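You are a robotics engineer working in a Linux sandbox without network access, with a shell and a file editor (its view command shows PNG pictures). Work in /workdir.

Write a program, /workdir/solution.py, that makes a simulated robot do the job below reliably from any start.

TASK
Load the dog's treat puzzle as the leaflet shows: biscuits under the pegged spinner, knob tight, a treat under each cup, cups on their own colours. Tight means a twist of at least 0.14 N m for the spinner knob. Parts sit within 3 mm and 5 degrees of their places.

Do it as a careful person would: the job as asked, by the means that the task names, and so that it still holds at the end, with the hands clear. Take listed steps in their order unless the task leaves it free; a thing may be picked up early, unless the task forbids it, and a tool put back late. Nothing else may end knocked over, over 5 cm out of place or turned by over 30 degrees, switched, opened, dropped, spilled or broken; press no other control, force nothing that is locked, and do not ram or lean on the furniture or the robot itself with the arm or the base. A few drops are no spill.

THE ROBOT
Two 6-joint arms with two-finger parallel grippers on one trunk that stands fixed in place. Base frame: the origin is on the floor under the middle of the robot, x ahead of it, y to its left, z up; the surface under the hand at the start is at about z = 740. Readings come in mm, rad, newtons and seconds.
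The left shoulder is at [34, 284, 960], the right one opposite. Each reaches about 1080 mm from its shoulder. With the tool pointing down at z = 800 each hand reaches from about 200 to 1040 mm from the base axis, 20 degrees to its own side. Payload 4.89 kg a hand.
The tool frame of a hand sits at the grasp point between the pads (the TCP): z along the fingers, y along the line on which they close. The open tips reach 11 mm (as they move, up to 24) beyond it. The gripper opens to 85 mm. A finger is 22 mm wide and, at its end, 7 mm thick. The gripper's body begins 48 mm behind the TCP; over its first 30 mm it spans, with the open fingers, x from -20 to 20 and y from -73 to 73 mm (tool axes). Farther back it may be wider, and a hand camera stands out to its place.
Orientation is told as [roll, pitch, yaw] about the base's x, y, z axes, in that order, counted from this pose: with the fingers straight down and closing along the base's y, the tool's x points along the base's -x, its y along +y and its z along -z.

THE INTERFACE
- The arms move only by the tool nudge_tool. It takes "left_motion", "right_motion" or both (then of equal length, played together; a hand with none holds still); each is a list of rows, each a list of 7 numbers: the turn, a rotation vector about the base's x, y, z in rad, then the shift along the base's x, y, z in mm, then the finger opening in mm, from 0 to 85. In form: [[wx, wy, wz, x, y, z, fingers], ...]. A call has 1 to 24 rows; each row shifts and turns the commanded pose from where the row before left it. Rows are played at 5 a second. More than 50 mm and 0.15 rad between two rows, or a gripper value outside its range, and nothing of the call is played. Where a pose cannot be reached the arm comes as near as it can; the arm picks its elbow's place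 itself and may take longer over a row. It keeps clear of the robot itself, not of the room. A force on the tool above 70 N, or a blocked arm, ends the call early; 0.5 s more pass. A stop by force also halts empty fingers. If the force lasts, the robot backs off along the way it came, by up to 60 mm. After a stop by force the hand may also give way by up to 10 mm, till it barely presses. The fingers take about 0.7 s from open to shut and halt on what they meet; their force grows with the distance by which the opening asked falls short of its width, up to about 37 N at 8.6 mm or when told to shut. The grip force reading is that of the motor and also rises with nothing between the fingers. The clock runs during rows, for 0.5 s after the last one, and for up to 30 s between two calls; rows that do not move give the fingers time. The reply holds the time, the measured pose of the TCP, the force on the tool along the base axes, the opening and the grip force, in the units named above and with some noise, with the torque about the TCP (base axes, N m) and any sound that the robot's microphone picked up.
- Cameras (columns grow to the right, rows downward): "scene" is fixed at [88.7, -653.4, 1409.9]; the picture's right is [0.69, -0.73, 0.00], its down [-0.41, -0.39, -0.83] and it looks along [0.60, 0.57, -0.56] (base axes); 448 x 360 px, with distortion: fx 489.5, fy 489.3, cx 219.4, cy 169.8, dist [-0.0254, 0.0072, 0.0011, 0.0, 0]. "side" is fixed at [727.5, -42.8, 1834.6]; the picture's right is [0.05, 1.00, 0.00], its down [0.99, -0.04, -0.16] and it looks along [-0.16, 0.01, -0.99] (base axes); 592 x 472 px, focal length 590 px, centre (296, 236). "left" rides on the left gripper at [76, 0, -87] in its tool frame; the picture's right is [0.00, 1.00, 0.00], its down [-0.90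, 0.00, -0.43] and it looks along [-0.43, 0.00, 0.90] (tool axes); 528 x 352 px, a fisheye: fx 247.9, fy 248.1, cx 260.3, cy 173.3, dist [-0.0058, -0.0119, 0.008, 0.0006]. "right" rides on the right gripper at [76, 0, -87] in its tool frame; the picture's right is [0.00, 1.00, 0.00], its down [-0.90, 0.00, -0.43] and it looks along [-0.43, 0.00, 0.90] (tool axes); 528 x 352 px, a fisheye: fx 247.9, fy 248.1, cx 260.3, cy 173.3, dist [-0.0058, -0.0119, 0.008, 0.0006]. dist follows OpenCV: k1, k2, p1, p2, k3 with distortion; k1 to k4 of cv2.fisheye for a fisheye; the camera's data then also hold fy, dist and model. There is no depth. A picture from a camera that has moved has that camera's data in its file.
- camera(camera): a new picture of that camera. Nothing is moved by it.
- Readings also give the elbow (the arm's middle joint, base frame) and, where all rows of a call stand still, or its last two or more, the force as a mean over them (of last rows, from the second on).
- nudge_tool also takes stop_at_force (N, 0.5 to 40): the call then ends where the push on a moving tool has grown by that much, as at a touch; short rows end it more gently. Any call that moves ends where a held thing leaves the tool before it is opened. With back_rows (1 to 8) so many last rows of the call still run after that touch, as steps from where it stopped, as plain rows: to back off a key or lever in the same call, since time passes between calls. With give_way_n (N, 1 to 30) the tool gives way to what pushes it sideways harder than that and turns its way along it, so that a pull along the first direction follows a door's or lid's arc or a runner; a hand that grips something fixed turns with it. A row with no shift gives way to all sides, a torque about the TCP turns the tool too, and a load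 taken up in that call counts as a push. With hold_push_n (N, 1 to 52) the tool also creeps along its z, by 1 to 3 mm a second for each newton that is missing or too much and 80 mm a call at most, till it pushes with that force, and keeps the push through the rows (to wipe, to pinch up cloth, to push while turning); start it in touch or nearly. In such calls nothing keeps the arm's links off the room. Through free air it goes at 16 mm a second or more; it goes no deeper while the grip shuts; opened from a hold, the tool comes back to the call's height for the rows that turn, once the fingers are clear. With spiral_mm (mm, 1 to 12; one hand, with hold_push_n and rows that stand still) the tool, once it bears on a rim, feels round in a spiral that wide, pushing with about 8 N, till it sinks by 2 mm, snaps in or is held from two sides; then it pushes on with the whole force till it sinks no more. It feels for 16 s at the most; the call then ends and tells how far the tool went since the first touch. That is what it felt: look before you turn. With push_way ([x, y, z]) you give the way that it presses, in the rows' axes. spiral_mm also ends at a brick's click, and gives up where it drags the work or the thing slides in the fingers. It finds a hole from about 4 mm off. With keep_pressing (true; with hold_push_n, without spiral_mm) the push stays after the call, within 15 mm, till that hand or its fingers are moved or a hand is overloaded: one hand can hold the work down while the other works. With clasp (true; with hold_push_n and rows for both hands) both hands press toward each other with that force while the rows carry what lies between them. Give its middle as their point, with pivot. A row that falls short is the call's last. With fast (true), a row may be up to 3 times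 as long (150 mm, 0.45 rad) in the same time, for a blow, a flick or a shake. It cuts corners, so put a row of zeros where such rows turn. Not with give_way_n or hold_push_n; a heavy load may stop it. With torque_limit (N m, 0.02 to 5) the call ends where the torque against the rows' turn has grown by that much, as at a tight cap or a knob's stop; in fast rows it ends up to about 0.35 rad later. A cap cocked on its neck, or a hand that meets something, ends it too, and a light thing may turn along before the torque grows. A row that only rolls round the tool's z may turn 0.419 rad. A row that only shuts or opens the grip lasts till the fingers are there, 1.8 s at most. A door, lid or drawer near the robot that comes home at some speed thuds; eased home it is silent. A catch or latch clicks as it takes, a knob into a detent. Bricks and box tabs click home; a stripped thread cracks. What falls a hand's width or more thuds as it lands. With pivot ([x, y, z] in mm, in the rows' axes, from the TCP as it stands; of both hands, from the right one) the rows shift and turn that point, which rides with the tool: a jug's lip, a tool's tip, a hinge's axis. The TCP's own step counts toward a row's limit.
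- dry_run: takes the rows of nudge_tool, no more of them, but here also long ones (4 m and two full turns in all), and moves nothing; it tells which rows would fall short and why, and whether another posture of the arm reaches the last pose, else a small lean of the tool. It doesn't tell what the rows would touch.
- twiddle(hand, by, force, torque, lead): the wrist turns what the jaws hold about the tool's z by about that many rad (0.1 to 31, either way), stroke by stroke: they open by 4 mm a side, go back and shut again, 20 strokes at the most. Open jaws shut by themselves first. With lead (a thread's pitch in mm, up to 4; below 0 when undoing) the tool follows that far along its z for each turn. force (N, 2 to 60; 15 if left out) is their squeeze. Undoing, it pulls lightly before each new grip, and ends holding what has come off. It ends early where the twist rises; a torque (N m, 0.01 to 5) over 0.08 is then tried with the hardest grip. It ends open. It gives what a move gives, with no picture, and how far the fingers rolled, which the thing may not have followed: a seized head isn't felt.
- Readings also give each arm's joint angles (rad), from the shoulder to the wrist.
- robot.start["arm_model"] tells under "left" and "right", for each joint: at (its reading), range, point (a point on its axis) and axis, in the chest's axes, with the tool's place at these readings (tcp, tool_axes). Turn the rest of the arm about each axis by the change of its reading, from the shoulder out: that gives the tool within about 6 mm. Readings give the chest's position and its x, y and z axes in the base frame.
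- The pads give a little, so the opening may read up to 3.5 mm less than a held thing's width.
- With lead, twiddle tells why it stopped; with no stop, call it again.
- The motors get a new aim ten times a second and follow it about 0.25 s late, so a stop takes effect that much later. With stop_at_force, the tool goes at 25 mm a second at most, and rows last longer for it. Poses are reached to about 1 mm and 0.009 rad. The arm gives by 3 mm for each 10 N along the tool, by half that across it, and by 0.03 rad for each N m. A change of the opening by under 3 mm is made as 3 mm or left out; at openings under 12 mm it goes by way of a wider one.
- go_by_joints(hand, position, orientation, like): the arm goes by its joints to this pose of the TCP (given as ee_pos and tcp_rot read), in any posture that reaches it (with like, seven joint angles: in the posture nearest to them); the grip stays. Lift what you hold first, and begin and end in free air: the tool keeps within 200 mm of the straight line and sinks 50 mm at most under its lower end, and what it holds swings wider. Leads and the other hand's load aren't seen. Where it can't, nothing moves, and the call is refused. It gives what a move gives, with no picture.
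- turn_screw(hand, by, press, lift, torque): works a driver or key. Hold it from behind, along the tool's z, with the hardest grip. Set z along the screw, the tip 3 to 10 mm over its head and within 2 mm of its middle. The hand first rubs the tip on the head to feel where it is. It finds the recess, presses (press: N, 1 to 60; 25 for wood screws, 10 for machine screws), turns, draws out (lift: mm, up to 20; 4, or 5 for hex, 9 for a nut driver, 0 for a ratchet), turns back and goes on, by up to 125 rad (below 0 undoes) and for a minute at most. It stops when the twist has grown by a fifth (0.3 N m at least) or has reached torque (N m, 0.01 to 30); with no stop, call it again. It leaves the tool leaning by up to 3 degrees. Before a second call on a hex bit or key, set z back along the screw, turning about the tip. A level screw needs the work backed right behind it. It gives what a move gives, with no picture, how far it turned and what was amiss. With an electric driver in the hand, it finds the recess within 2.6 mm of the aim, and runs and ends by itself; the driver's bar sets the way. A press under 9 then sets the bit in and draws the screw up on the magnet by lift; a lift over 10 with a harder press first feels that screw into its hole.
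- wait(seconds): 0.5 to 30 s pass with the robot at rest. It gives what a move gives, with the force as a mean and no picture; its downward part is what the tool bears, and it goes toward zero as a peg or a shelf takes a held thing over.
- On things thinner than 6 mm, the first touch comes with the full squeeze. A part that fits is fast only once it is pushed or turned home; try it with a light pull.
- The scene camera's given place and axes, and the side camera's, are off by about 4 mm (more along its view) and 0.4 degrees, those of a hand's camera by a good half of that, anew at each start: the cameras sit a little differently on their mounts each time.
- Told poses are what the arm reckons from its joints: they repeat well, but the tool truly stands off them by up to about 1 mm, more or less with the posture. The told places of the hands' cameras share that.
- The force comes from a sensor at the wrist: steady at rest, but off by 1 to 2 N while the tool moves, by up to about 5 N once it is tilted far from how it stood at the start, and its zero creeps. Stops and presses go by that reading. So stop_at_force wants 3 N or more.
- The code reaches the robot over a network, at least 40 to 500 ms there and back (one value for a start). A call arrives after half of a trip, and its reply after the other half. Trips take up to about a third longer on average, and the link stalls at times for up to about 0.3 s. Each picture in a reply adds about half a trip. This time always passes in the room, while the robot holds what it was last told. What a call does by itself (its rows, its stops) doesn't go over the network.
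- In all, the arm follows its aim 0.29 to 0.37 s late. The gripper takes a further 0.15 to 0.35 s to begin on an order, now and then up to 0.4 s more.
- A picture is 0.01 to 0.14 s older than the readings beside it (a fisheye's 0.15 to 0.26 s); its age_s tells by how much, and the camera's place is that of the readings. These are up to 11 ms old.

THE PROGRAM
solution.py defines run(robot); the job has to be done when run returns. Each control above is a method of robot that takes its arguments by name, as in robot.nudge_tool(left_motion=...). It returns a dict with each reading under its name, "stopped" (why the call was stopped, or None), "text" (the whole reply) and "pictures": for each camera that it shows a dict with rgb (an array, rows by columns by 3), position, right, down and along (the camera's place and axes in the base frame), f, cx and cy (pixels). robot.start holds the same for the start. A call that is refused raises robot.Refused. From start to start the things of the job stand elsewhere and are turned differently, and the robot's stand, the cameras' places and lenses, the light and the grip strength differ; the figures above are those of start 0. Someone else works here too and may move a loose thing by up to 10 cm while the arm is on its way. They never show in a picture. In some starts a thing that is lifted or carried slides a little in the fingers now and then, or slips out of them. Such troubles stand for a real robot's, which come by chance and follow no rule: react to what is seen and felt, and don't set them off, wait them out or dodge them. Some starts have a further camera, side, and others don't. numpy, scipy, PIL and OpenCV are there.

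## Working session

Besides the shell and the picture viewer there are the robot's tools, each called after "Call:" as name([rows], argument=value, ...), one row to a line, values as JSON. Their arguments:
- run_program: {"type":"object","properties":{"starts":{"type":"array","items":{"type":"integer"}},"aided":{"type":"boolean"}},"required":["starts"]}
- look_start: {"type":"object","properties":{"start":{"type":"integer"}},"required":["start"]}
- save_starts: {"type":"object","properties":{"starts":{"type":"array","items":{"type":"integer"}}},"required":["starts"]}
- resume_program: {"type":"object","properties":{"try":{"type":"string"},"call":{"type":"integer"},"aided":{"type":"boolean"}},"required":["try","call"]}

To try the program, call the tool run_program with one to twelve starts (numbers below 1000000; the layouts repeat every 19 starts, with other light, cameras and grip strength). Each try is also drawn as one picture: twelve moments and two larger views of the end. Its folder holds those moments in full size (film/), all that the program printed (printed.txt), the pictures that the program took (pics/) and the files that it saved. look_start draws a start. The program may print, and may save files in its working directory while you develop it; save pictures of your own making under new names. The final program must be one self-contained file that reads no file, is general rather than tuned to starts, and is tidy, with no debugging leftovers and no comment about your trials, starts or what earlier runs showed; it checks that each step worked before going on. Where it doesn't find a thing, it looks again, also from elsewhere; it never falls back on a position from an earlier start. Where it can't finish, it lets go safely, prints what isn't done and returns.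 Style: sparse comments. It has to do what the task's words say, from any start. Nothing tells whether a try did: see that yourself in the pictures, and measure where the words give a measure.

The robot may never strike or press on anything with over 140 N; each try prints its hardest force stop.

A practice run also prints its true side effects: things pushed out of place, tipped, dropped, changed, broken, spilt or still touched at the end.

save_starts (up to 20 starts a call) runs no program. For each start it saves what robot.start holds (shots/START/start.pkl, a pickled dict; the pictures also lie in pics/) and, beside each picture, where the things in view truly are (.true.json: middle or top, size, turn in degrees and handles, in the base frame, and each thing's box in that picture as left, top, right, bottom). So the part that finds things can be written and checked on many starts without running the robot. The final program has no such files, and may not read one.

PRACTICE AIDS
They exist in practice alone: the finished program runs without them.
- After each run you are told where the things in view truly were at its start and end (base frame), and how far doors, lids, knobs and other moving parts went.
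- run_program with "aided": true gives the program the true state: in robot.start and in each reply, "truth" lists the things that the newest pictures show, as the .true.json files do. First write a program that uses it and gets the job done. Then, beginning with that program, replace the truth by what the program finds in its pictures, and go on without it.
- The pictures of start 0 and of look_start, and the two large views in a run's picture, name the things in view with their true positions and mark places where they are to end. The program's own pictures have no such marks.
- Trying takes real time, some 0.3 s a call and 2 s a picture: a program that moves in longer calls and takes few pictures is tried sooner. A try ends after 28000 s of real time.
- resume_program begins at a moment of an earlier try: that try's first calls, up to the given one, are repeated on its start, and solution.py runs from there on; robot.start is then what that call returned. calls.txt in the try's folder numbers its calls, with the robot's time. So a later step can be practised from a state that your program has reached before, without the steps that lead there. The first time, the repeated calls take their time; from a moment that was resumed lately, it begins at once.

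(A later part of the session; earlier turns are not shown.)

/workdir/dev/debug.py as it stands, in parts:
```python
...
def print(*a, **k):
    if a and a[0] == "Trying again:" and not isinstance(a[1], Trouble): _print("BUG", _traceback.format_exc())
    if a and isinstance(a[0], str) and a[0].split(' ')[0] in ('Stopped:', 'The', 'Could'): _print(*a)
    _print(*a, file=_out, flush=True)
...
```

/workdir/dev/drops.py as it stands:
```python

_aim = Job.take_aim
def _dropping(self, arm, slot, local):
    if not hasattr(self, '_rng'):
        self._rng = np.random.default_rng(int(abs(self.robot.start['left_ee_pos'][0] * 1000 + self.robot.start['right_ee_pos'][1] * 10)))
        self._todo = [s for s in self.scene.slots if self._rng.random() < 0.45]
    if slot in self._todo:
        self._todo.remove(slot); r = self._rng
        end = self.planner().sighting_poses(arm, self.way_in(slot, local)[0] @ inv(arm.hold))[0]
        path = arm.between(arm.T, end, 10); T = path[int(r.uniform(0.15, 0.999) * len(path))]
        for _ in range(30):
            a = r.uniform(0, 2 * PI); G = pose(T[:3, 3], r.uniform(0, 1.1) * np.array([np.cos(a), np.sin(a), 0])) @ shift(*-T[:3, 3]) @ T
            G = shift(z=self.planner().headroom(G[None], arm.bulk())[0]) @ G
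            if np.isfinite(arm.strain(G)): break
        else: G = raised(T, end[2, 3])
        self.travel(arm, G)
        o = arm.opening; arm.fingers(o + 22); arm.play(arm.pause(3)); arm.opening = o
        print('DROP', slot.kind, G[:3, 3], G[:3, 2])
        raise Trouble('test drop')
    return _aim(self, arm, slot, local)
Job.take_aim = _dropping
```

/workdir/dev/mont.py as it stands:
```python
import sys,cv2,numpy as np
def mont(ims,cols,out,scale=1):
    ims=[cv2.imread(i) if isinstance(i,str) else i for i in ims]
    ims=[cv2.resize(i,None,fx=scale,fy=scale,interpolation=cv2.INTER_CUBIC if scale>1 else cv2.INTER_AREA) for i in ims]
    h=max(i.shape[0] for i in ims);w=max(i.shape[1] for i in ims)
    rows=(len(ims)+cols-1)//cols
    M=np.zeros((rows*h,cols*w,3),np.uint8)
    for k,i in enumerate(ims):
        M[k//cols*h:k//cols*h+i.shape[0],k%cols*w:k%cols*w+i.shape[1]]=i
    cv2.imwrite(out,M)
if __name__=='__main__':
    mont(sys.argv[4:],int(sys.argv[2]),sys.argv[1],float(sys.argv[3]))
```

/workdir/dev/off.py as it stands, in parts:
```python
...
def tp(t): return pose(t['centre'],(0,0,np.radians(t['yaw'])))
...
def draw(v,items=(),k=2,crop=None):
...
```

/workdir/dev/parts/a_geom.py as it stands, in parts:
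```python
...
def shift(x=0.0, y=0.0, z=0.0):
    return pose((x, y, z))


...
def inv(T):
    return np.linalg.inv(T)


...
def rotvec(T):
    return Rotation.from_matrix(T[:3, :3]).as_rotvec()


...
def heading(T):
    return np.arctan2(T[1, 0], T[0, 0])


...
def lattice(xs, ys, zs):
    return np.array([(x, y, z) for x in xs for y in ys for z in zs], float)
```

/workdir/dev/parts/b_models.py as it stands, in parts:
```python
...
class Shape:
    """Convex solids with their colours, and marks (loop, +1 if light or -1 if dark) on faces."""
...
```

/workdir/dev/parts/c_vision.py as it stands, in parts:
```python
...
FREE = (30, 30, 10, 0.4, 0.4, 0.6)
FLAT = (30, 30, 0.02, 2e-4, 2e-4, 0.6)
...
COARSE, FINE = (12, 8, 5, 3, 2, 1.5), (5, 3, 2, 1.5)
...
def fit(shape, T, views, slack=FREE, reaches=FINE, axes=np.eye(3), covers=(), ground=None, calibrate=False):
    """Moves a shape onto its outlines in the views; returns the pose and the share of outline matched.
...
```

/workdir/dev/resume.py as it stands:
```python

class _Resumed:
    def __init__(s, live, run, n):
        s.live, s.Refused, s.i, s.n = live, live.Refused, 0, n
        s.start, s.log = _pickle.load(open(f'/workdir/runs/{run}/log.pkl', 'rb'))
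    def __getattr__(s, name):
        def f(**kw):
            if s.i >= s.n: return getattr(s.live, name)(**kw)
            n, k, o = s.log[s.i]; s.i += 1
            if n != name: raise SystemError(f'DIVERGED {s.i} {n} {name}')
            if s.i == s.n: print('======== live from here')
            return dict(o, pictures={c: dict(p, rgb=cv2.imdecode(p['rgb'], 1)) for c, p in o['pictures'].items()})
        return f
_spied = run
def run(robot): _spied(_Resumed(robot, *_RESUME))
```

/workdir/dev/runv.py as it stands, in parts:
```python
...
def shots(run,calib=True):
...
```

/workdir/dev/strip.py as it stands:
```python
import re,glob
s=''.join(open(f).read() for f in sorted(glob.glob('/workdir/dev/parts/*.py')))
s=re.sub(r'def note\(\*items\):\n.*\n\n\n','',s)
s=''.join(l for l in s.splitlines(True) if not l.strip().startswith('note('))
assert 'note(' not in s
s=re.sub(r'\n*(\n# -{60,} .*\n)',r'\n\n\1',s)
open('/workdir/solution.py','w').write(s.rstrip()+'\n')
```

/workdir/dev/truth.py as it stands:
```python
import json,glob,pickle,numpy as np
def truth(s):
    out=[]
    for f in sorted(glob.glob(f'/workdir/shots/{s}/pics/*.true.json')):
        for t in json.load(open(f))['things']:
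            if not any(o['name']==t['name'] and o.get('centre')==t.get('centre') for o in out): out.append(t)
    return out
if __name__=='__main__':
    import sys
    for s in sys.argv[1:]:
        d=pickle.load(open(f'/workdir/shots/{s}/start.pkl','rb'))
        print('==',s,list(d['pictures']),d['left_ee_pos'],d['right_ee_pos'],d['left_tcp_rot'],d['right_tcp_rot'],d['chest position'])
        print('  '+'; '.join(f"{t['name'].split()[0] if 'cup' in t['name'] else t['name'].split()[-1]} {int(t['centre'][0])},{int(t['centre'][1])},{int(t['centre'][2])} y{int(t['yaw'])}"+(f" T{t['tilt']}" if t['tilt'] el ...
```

View /workdir/v/a.png

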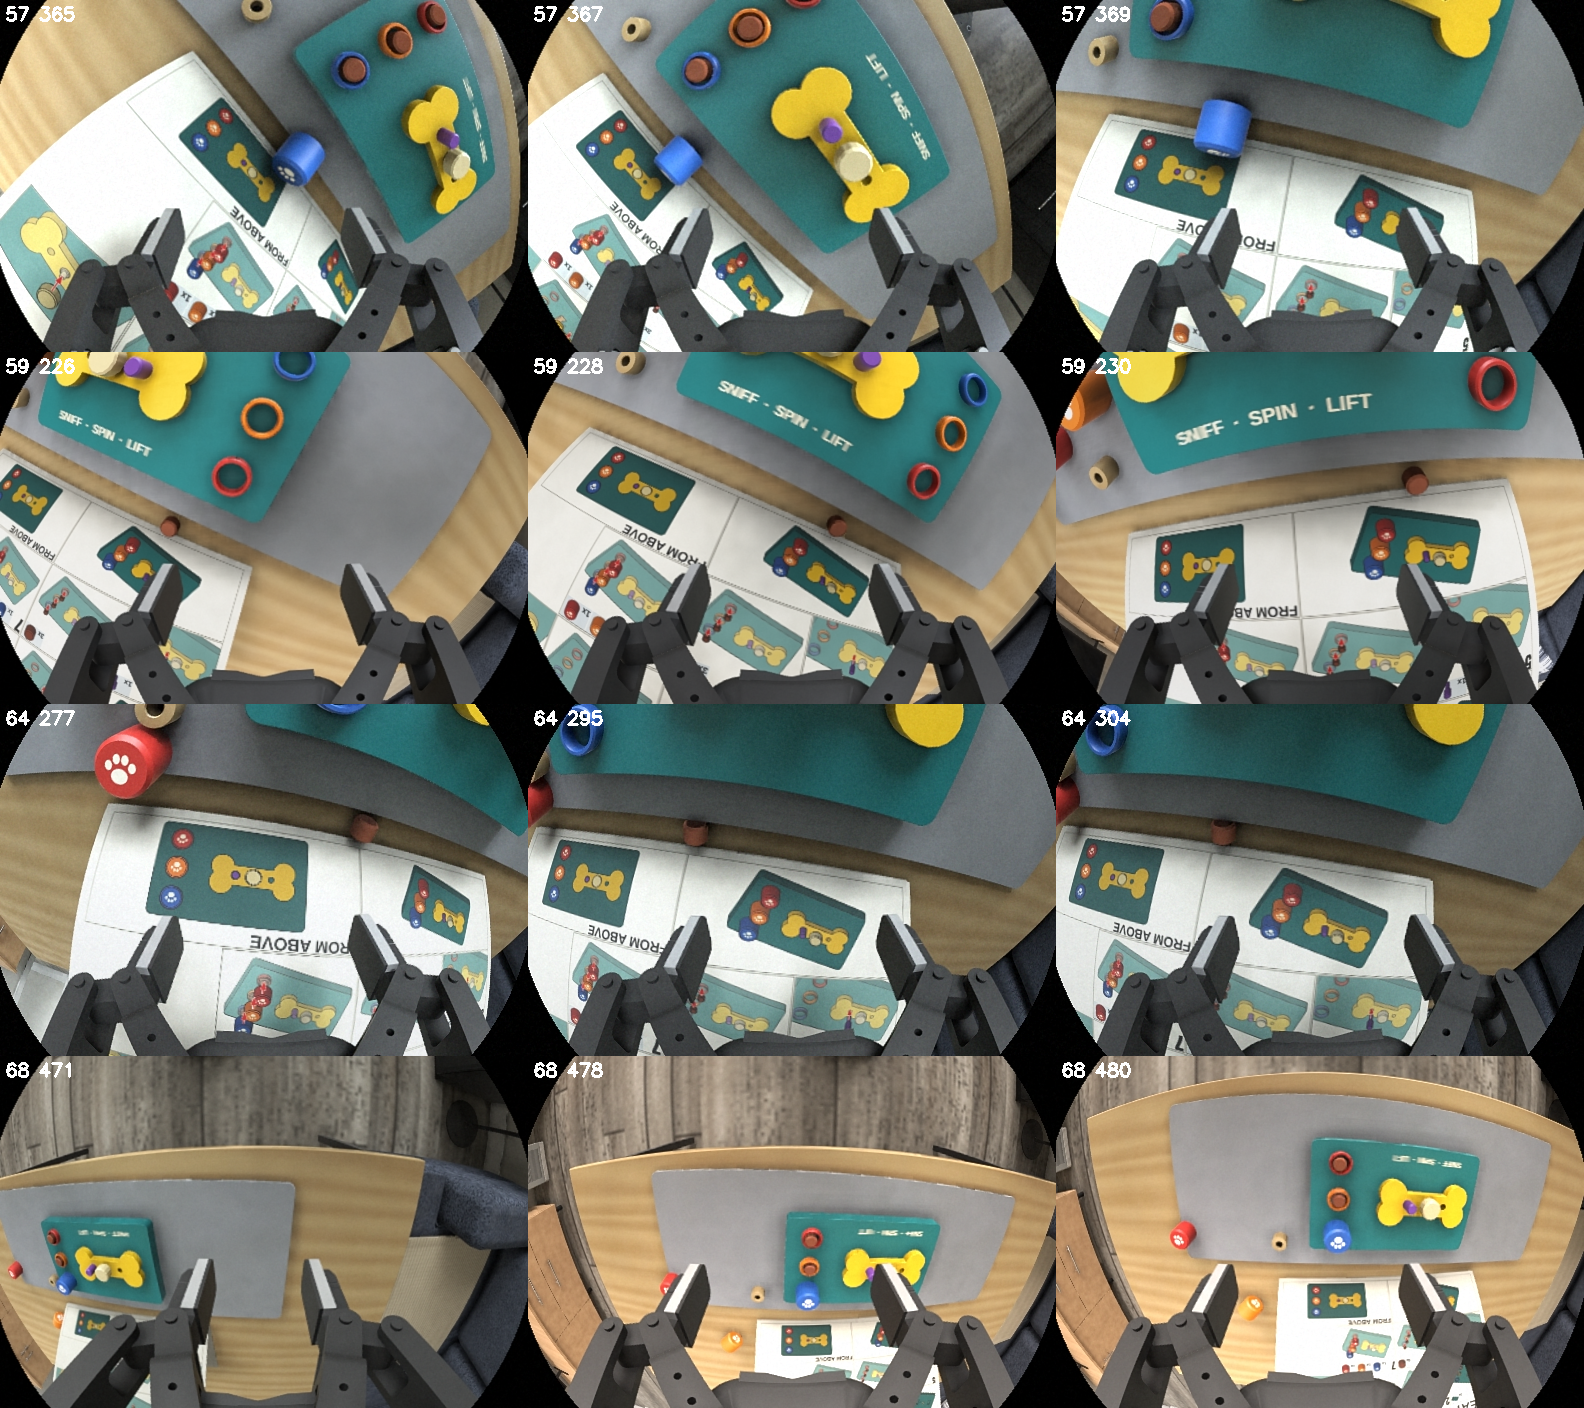

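```bash
cd /workdir/dev && python - <<'E'
from off import *
seen={}
for d in sorted(glob.glob('/workdir/shots/*')):
    s=int(d.split('/')[-1]); tr=truth(s)
    L=[t for t in tr if 'leaflet' in t['name']]; M=[t for t in tr if 'mat' in t['name']]
    if L and M and s%19 not in seen:
        seen[s%19]=1; l=L[0]; print(s%19,(inv(tp(M[0]))@tp(l))[:3,3],l['yaw']-M[0]['yaw'],{k:v for k,v in l.items() if k not in('box','name','centre')},M[0]['centre'])
E
grep -n "LEAFLET" parts/*
```

```text
0 [-10. 264. 119.] 0.0 {'size': [420.0, 193.0, 265.0], 'yaw': -90.0, 'tilt': 0, 'foot_top_z': [740.0, 1005.0]} [680.0, -40.0, 754.0]
2 [ 19.25 272.38 119.  ] 2.0 {'size': [420.0, 193.0, 265.0], 'yaw': -89.0, 'tilt': 0, 'foot_top_z': [740.0, 1005.0]} [679.0, 71.0, 754.0]
12 [  7. 271. 119.] 3.0 {'size': [420.0, 193.0, 265.0], 'yaw': -87.0, 'tilt': 0, 'foot_top_z': [740.0, 1005.0]} [680.0, 10.0, 754.0]
9 [-29.4  263.55 119.  ] -1.0 {'size': [420.0, 193.0, 265.0], 'yaw': -90.0, 'tilt': 0, 'foot_top_z': [740.0, 1005.0]} [787.0, 26.0, 754.0]
parts/b_models.py:39:HOLDER, LEAFLET_FOOT = (189.4, 95.2, 10.0), 163.0
parts/e_world.py:133:            solids.append(apply(self.mat, lattice([-290, 290], [LEAFLET_FOOT + back, LEAFLET_FOOT + 210], [2 * back - 5])))
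parts/e_world.py:146:            in_leaflet = abs(x) < 290 and y > LEAFLET_FOOT + 12
```

```bash
cd /workdir/dev && cat > t32.py <<'E'
from runv import *
import sys
def sheet(d,h): return Shape([np.vstack([lattice([-210,210],[0,1],[0]),lattice([-210,210],[d,d+1],[h])])],'grey',step=6)
ims=[]
for run in sys.argv[1:]:
    sc,out,cams=shots(run); vs=[s.v for s in out[:14]]; S=sheet(134,265); t0=time.time()
    r=[fit(S,sc.mat@shift(x,172,-8),vs,FLAT,COARSE) for x in (-30,0,30)]
    T,q=max(r,key=lambda p:p[1]); L=[t for s in out for t in s.truth if 'leaflet' in t['name']]
    F,qf=fit(S,T,vs,FREE,FINE)
    print(run,[round(p[1],2) for p in r],(inv(sc.mat)@T)[:3,3],round(np.degrees(heading(inv(sc.mat)@T)),1),'| free',round(qf,2),(inv(T)@F)[:3,3],np.degrees(rotvec(inv(T)@F)),(inv(T)@tp(L[0]))[:3,3] if L else '',round(time.time()-t0,1),flush=True)
    ims=[draw(v,[(S,T)],k=1) for v in vs[:12]]
cv2.imwrite('/workdir/v/a.png',np.vstack([np.hstack(ims[i:i+3]) for i in range(0,12,3)]))
E
python t32.py 022_start57 022_start58 022_start59 022_start60 022_start61 022_start64 022_start65 022_start68
```

```text
022_start57 [0.67, 0.67, 0.67] [-10.74 170.85  -7.99] -0.2 | free 0.81 [-0.05 -2.41  3.95] [-3.   -0.03 -0.01] [ -0.53  93.56 132.66] 0.9
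022_start58 [0.61, 0.78, 0.78] [ 26.41 180.91  -7.99] -1.6 | free 0.84 [ 0.68 -3.08  3.45] [-2.13  0.02  0.  ] [  0.52  94.33 133.82] 0.7
022_start59 [0.57, 0.57, 0.57] [ 22.24 179.98  -7.99] 1.7 | free 0.85 [-0.12 -3.79  5.64] [-3.04  0.09  0.12] [  0.52  93.5  133.12] 0.6
022_start60 [0.48, 0.72, 0.72] [ 42.73 175.54  -8.  ] 1.5 | free 0.76 [ 0.49 -2.5   2.86] [-2.24  0.12  0.08] [ -1.18  92.73 133.56] 0.5
022_start61 [0.72, 0.72, 0.72] [  0.3  177.12  -7.99] -0.0 | free 0.83 [-0.05 -3.39  4.41] [-2.18  0.11  0.07] [ -1.14  93.48 133.42] 0.5
022_start64 [0.48, 0.77, 0.77] [ 29.59 175.75  -7.99] 0.3 | free 0.82 [ 0.09 -1.99  2.67] [-1.83 -0.05  0.03] [ -0.32  94.6  133.02] 0.5
022_start65 [0.81, 0.81, 0.81] [  7.68 173.67  -7.99] 1.1 | free 0.86 [ 0.15 -2.08  2.29] [-1.65  0.17  0.07] [ -0.71  93.76 133.2 ] 0.5
022_start68 [0.74, 0.74, 0.74] [-12.94 179.71  -7.99] 1.9 | free 0.86 [-0.53 -3.18  4.28] [-2.45  0.26  0.12] [ -1.5   93.58 133.25] 0.5
```

View /workdir/v/a.png

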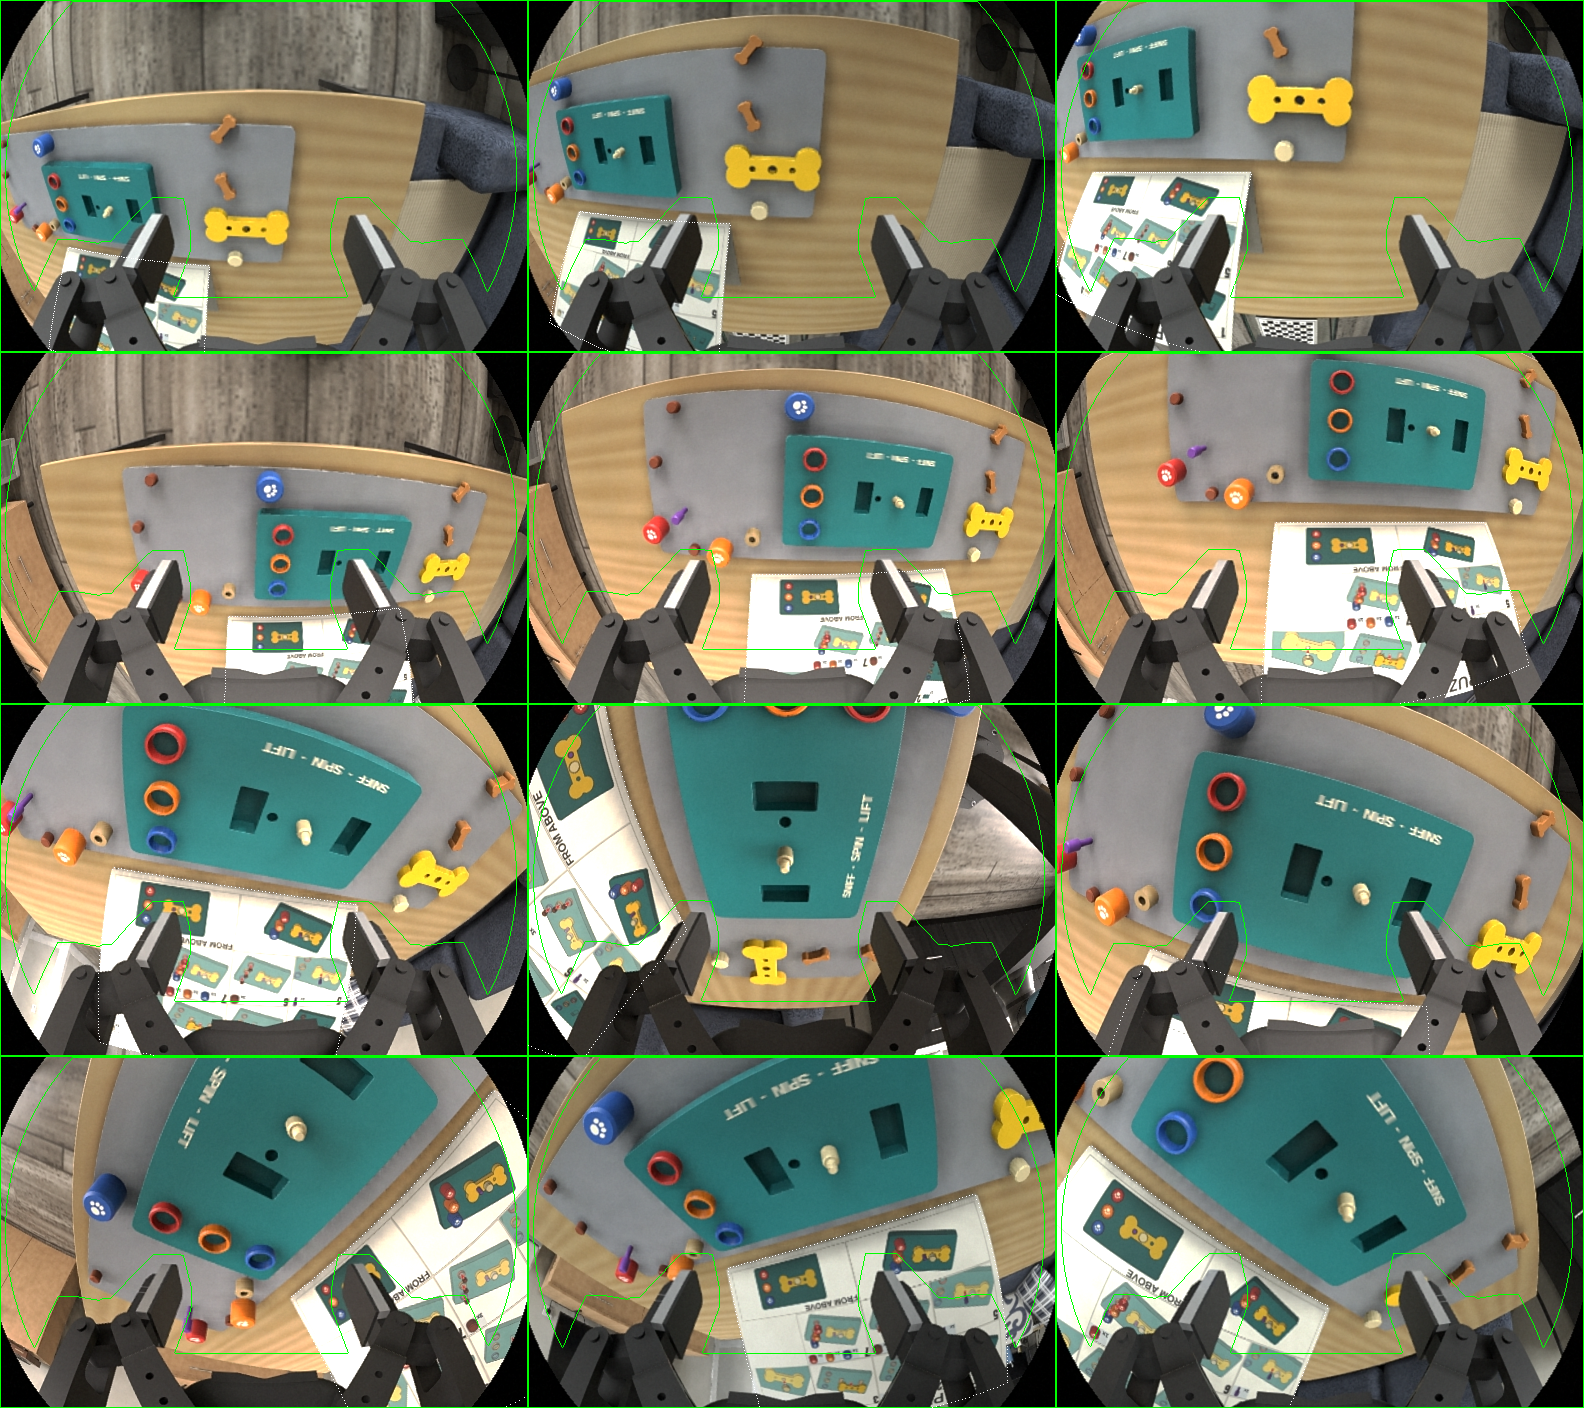

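```bash
cd /workdir; ls; ls dev dev/parts; wc -l dev/parts/*; cat dev/build.sh; cat dev/t32.py
```

```text
dev
pics
runs
shots
solution.py
start0
v
dev:
build.sh
cam0.py
collect.py
data
debug.py
drops.py
ed.py
eng.py
exp1.py
exp2.py
exp3.py
hold.pkl
lib0.py
meas.py
mont.py
off.py
p.sh
parts
pics.py
pics2.py
px.pkl
px2.pkl
px2.py
px3.py
px4.py
replay.py
resume.py
rp.py
runv.py
strip.py
t1.py
t10.py
t11.py
t12.py
t13.py
t14.py
t15.py
t16.py
t17.py
t18.out
t18.py
t19.py
t2.py
t20.py
t21.py
t22.py
t23.py
t24.py
t25.py
t26.py
t27.py
t28.py
t29.py
t3.py
t30.py
t31.py
t32.py
t4.py
t5.py
t6.py
t7.py
t8.py
t9.py
truth.py

dev/parts:
a_geom.py
b_models.py
c_vision.py
d_arm.py
e_world.py
f_plan.py
g_job.py
   98 dev/parts/a_geom.py
  105 dev/parts/b_models.py
  301 dev/parts/c_vision.py
  142 dev/parts/d_arm.py
  224 dev/parts/e_world.py
  194 dev/parts/f_plan.py
  472 dev/parts/g_job.py
 1536 total
#!/bin/bash
cd /workdir/dev
if [ "$1" = final ]; then python strip.py
elif [ "$1" = resume ]; then (cat parts/*.py debug.py resume.py; echo "_RESUME = ('$2', $3)") > ../solution.py
elif [ "$1" = drops ]; then cat parts/*.py debug.py drops.py > ../solution.py
else cat parts/*.py debug.py > ../solution.py; fi
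python -c "import ast;ast.parse(open('/workdir/solution.py').read())"; wc -l ../solution.py
from runv import *
import sys
def sheet(d,h): return Shape([np.vstack([lattice([-210,210],[0,1],[0]),lattice([-210,210],[d,d+1],[h])])],'grey',step=6)
ims=[]
for run in sys.argv[1:]:
    sc,out,cams=shots(run); vs=[s.v for s in out[:14]]; S=sheet(134,265); t0=time.time()
    r=[fit(S,sc.mat@shift(x,172,-8),vs,FLAT,COARSE) for x in (-30,0,30)]
    T,q=max(r,key=lambda p:p[1]); L=[t for s in out for t in s.truth if 'leaflet' in t['name']]
    F,qf=fit(S,T,vs,FREE,FINE)
    print(run,[round(p[1],2) for p in r],(inv(sc.mat)@T)[:3,3],round(np.degrees(heading(inv(sc.mat)@T)),1),'| free',round(qf,2),(inv(T)@F)[:3,3],np.degrees(rotvec(inv(T)@F)),(inv(T)@tp(L[0]))[:3,3] if L else '',round(time.time()-t0,1),flush=True)
    ims=[draw(v,[(S,T)],k=1) for v in vs[:12]]
cv2.imwrite('/workdir/v/a.png',np.vstack([np.hstack(ims[i:i+3]) for i in range(0,12,3)]))
```

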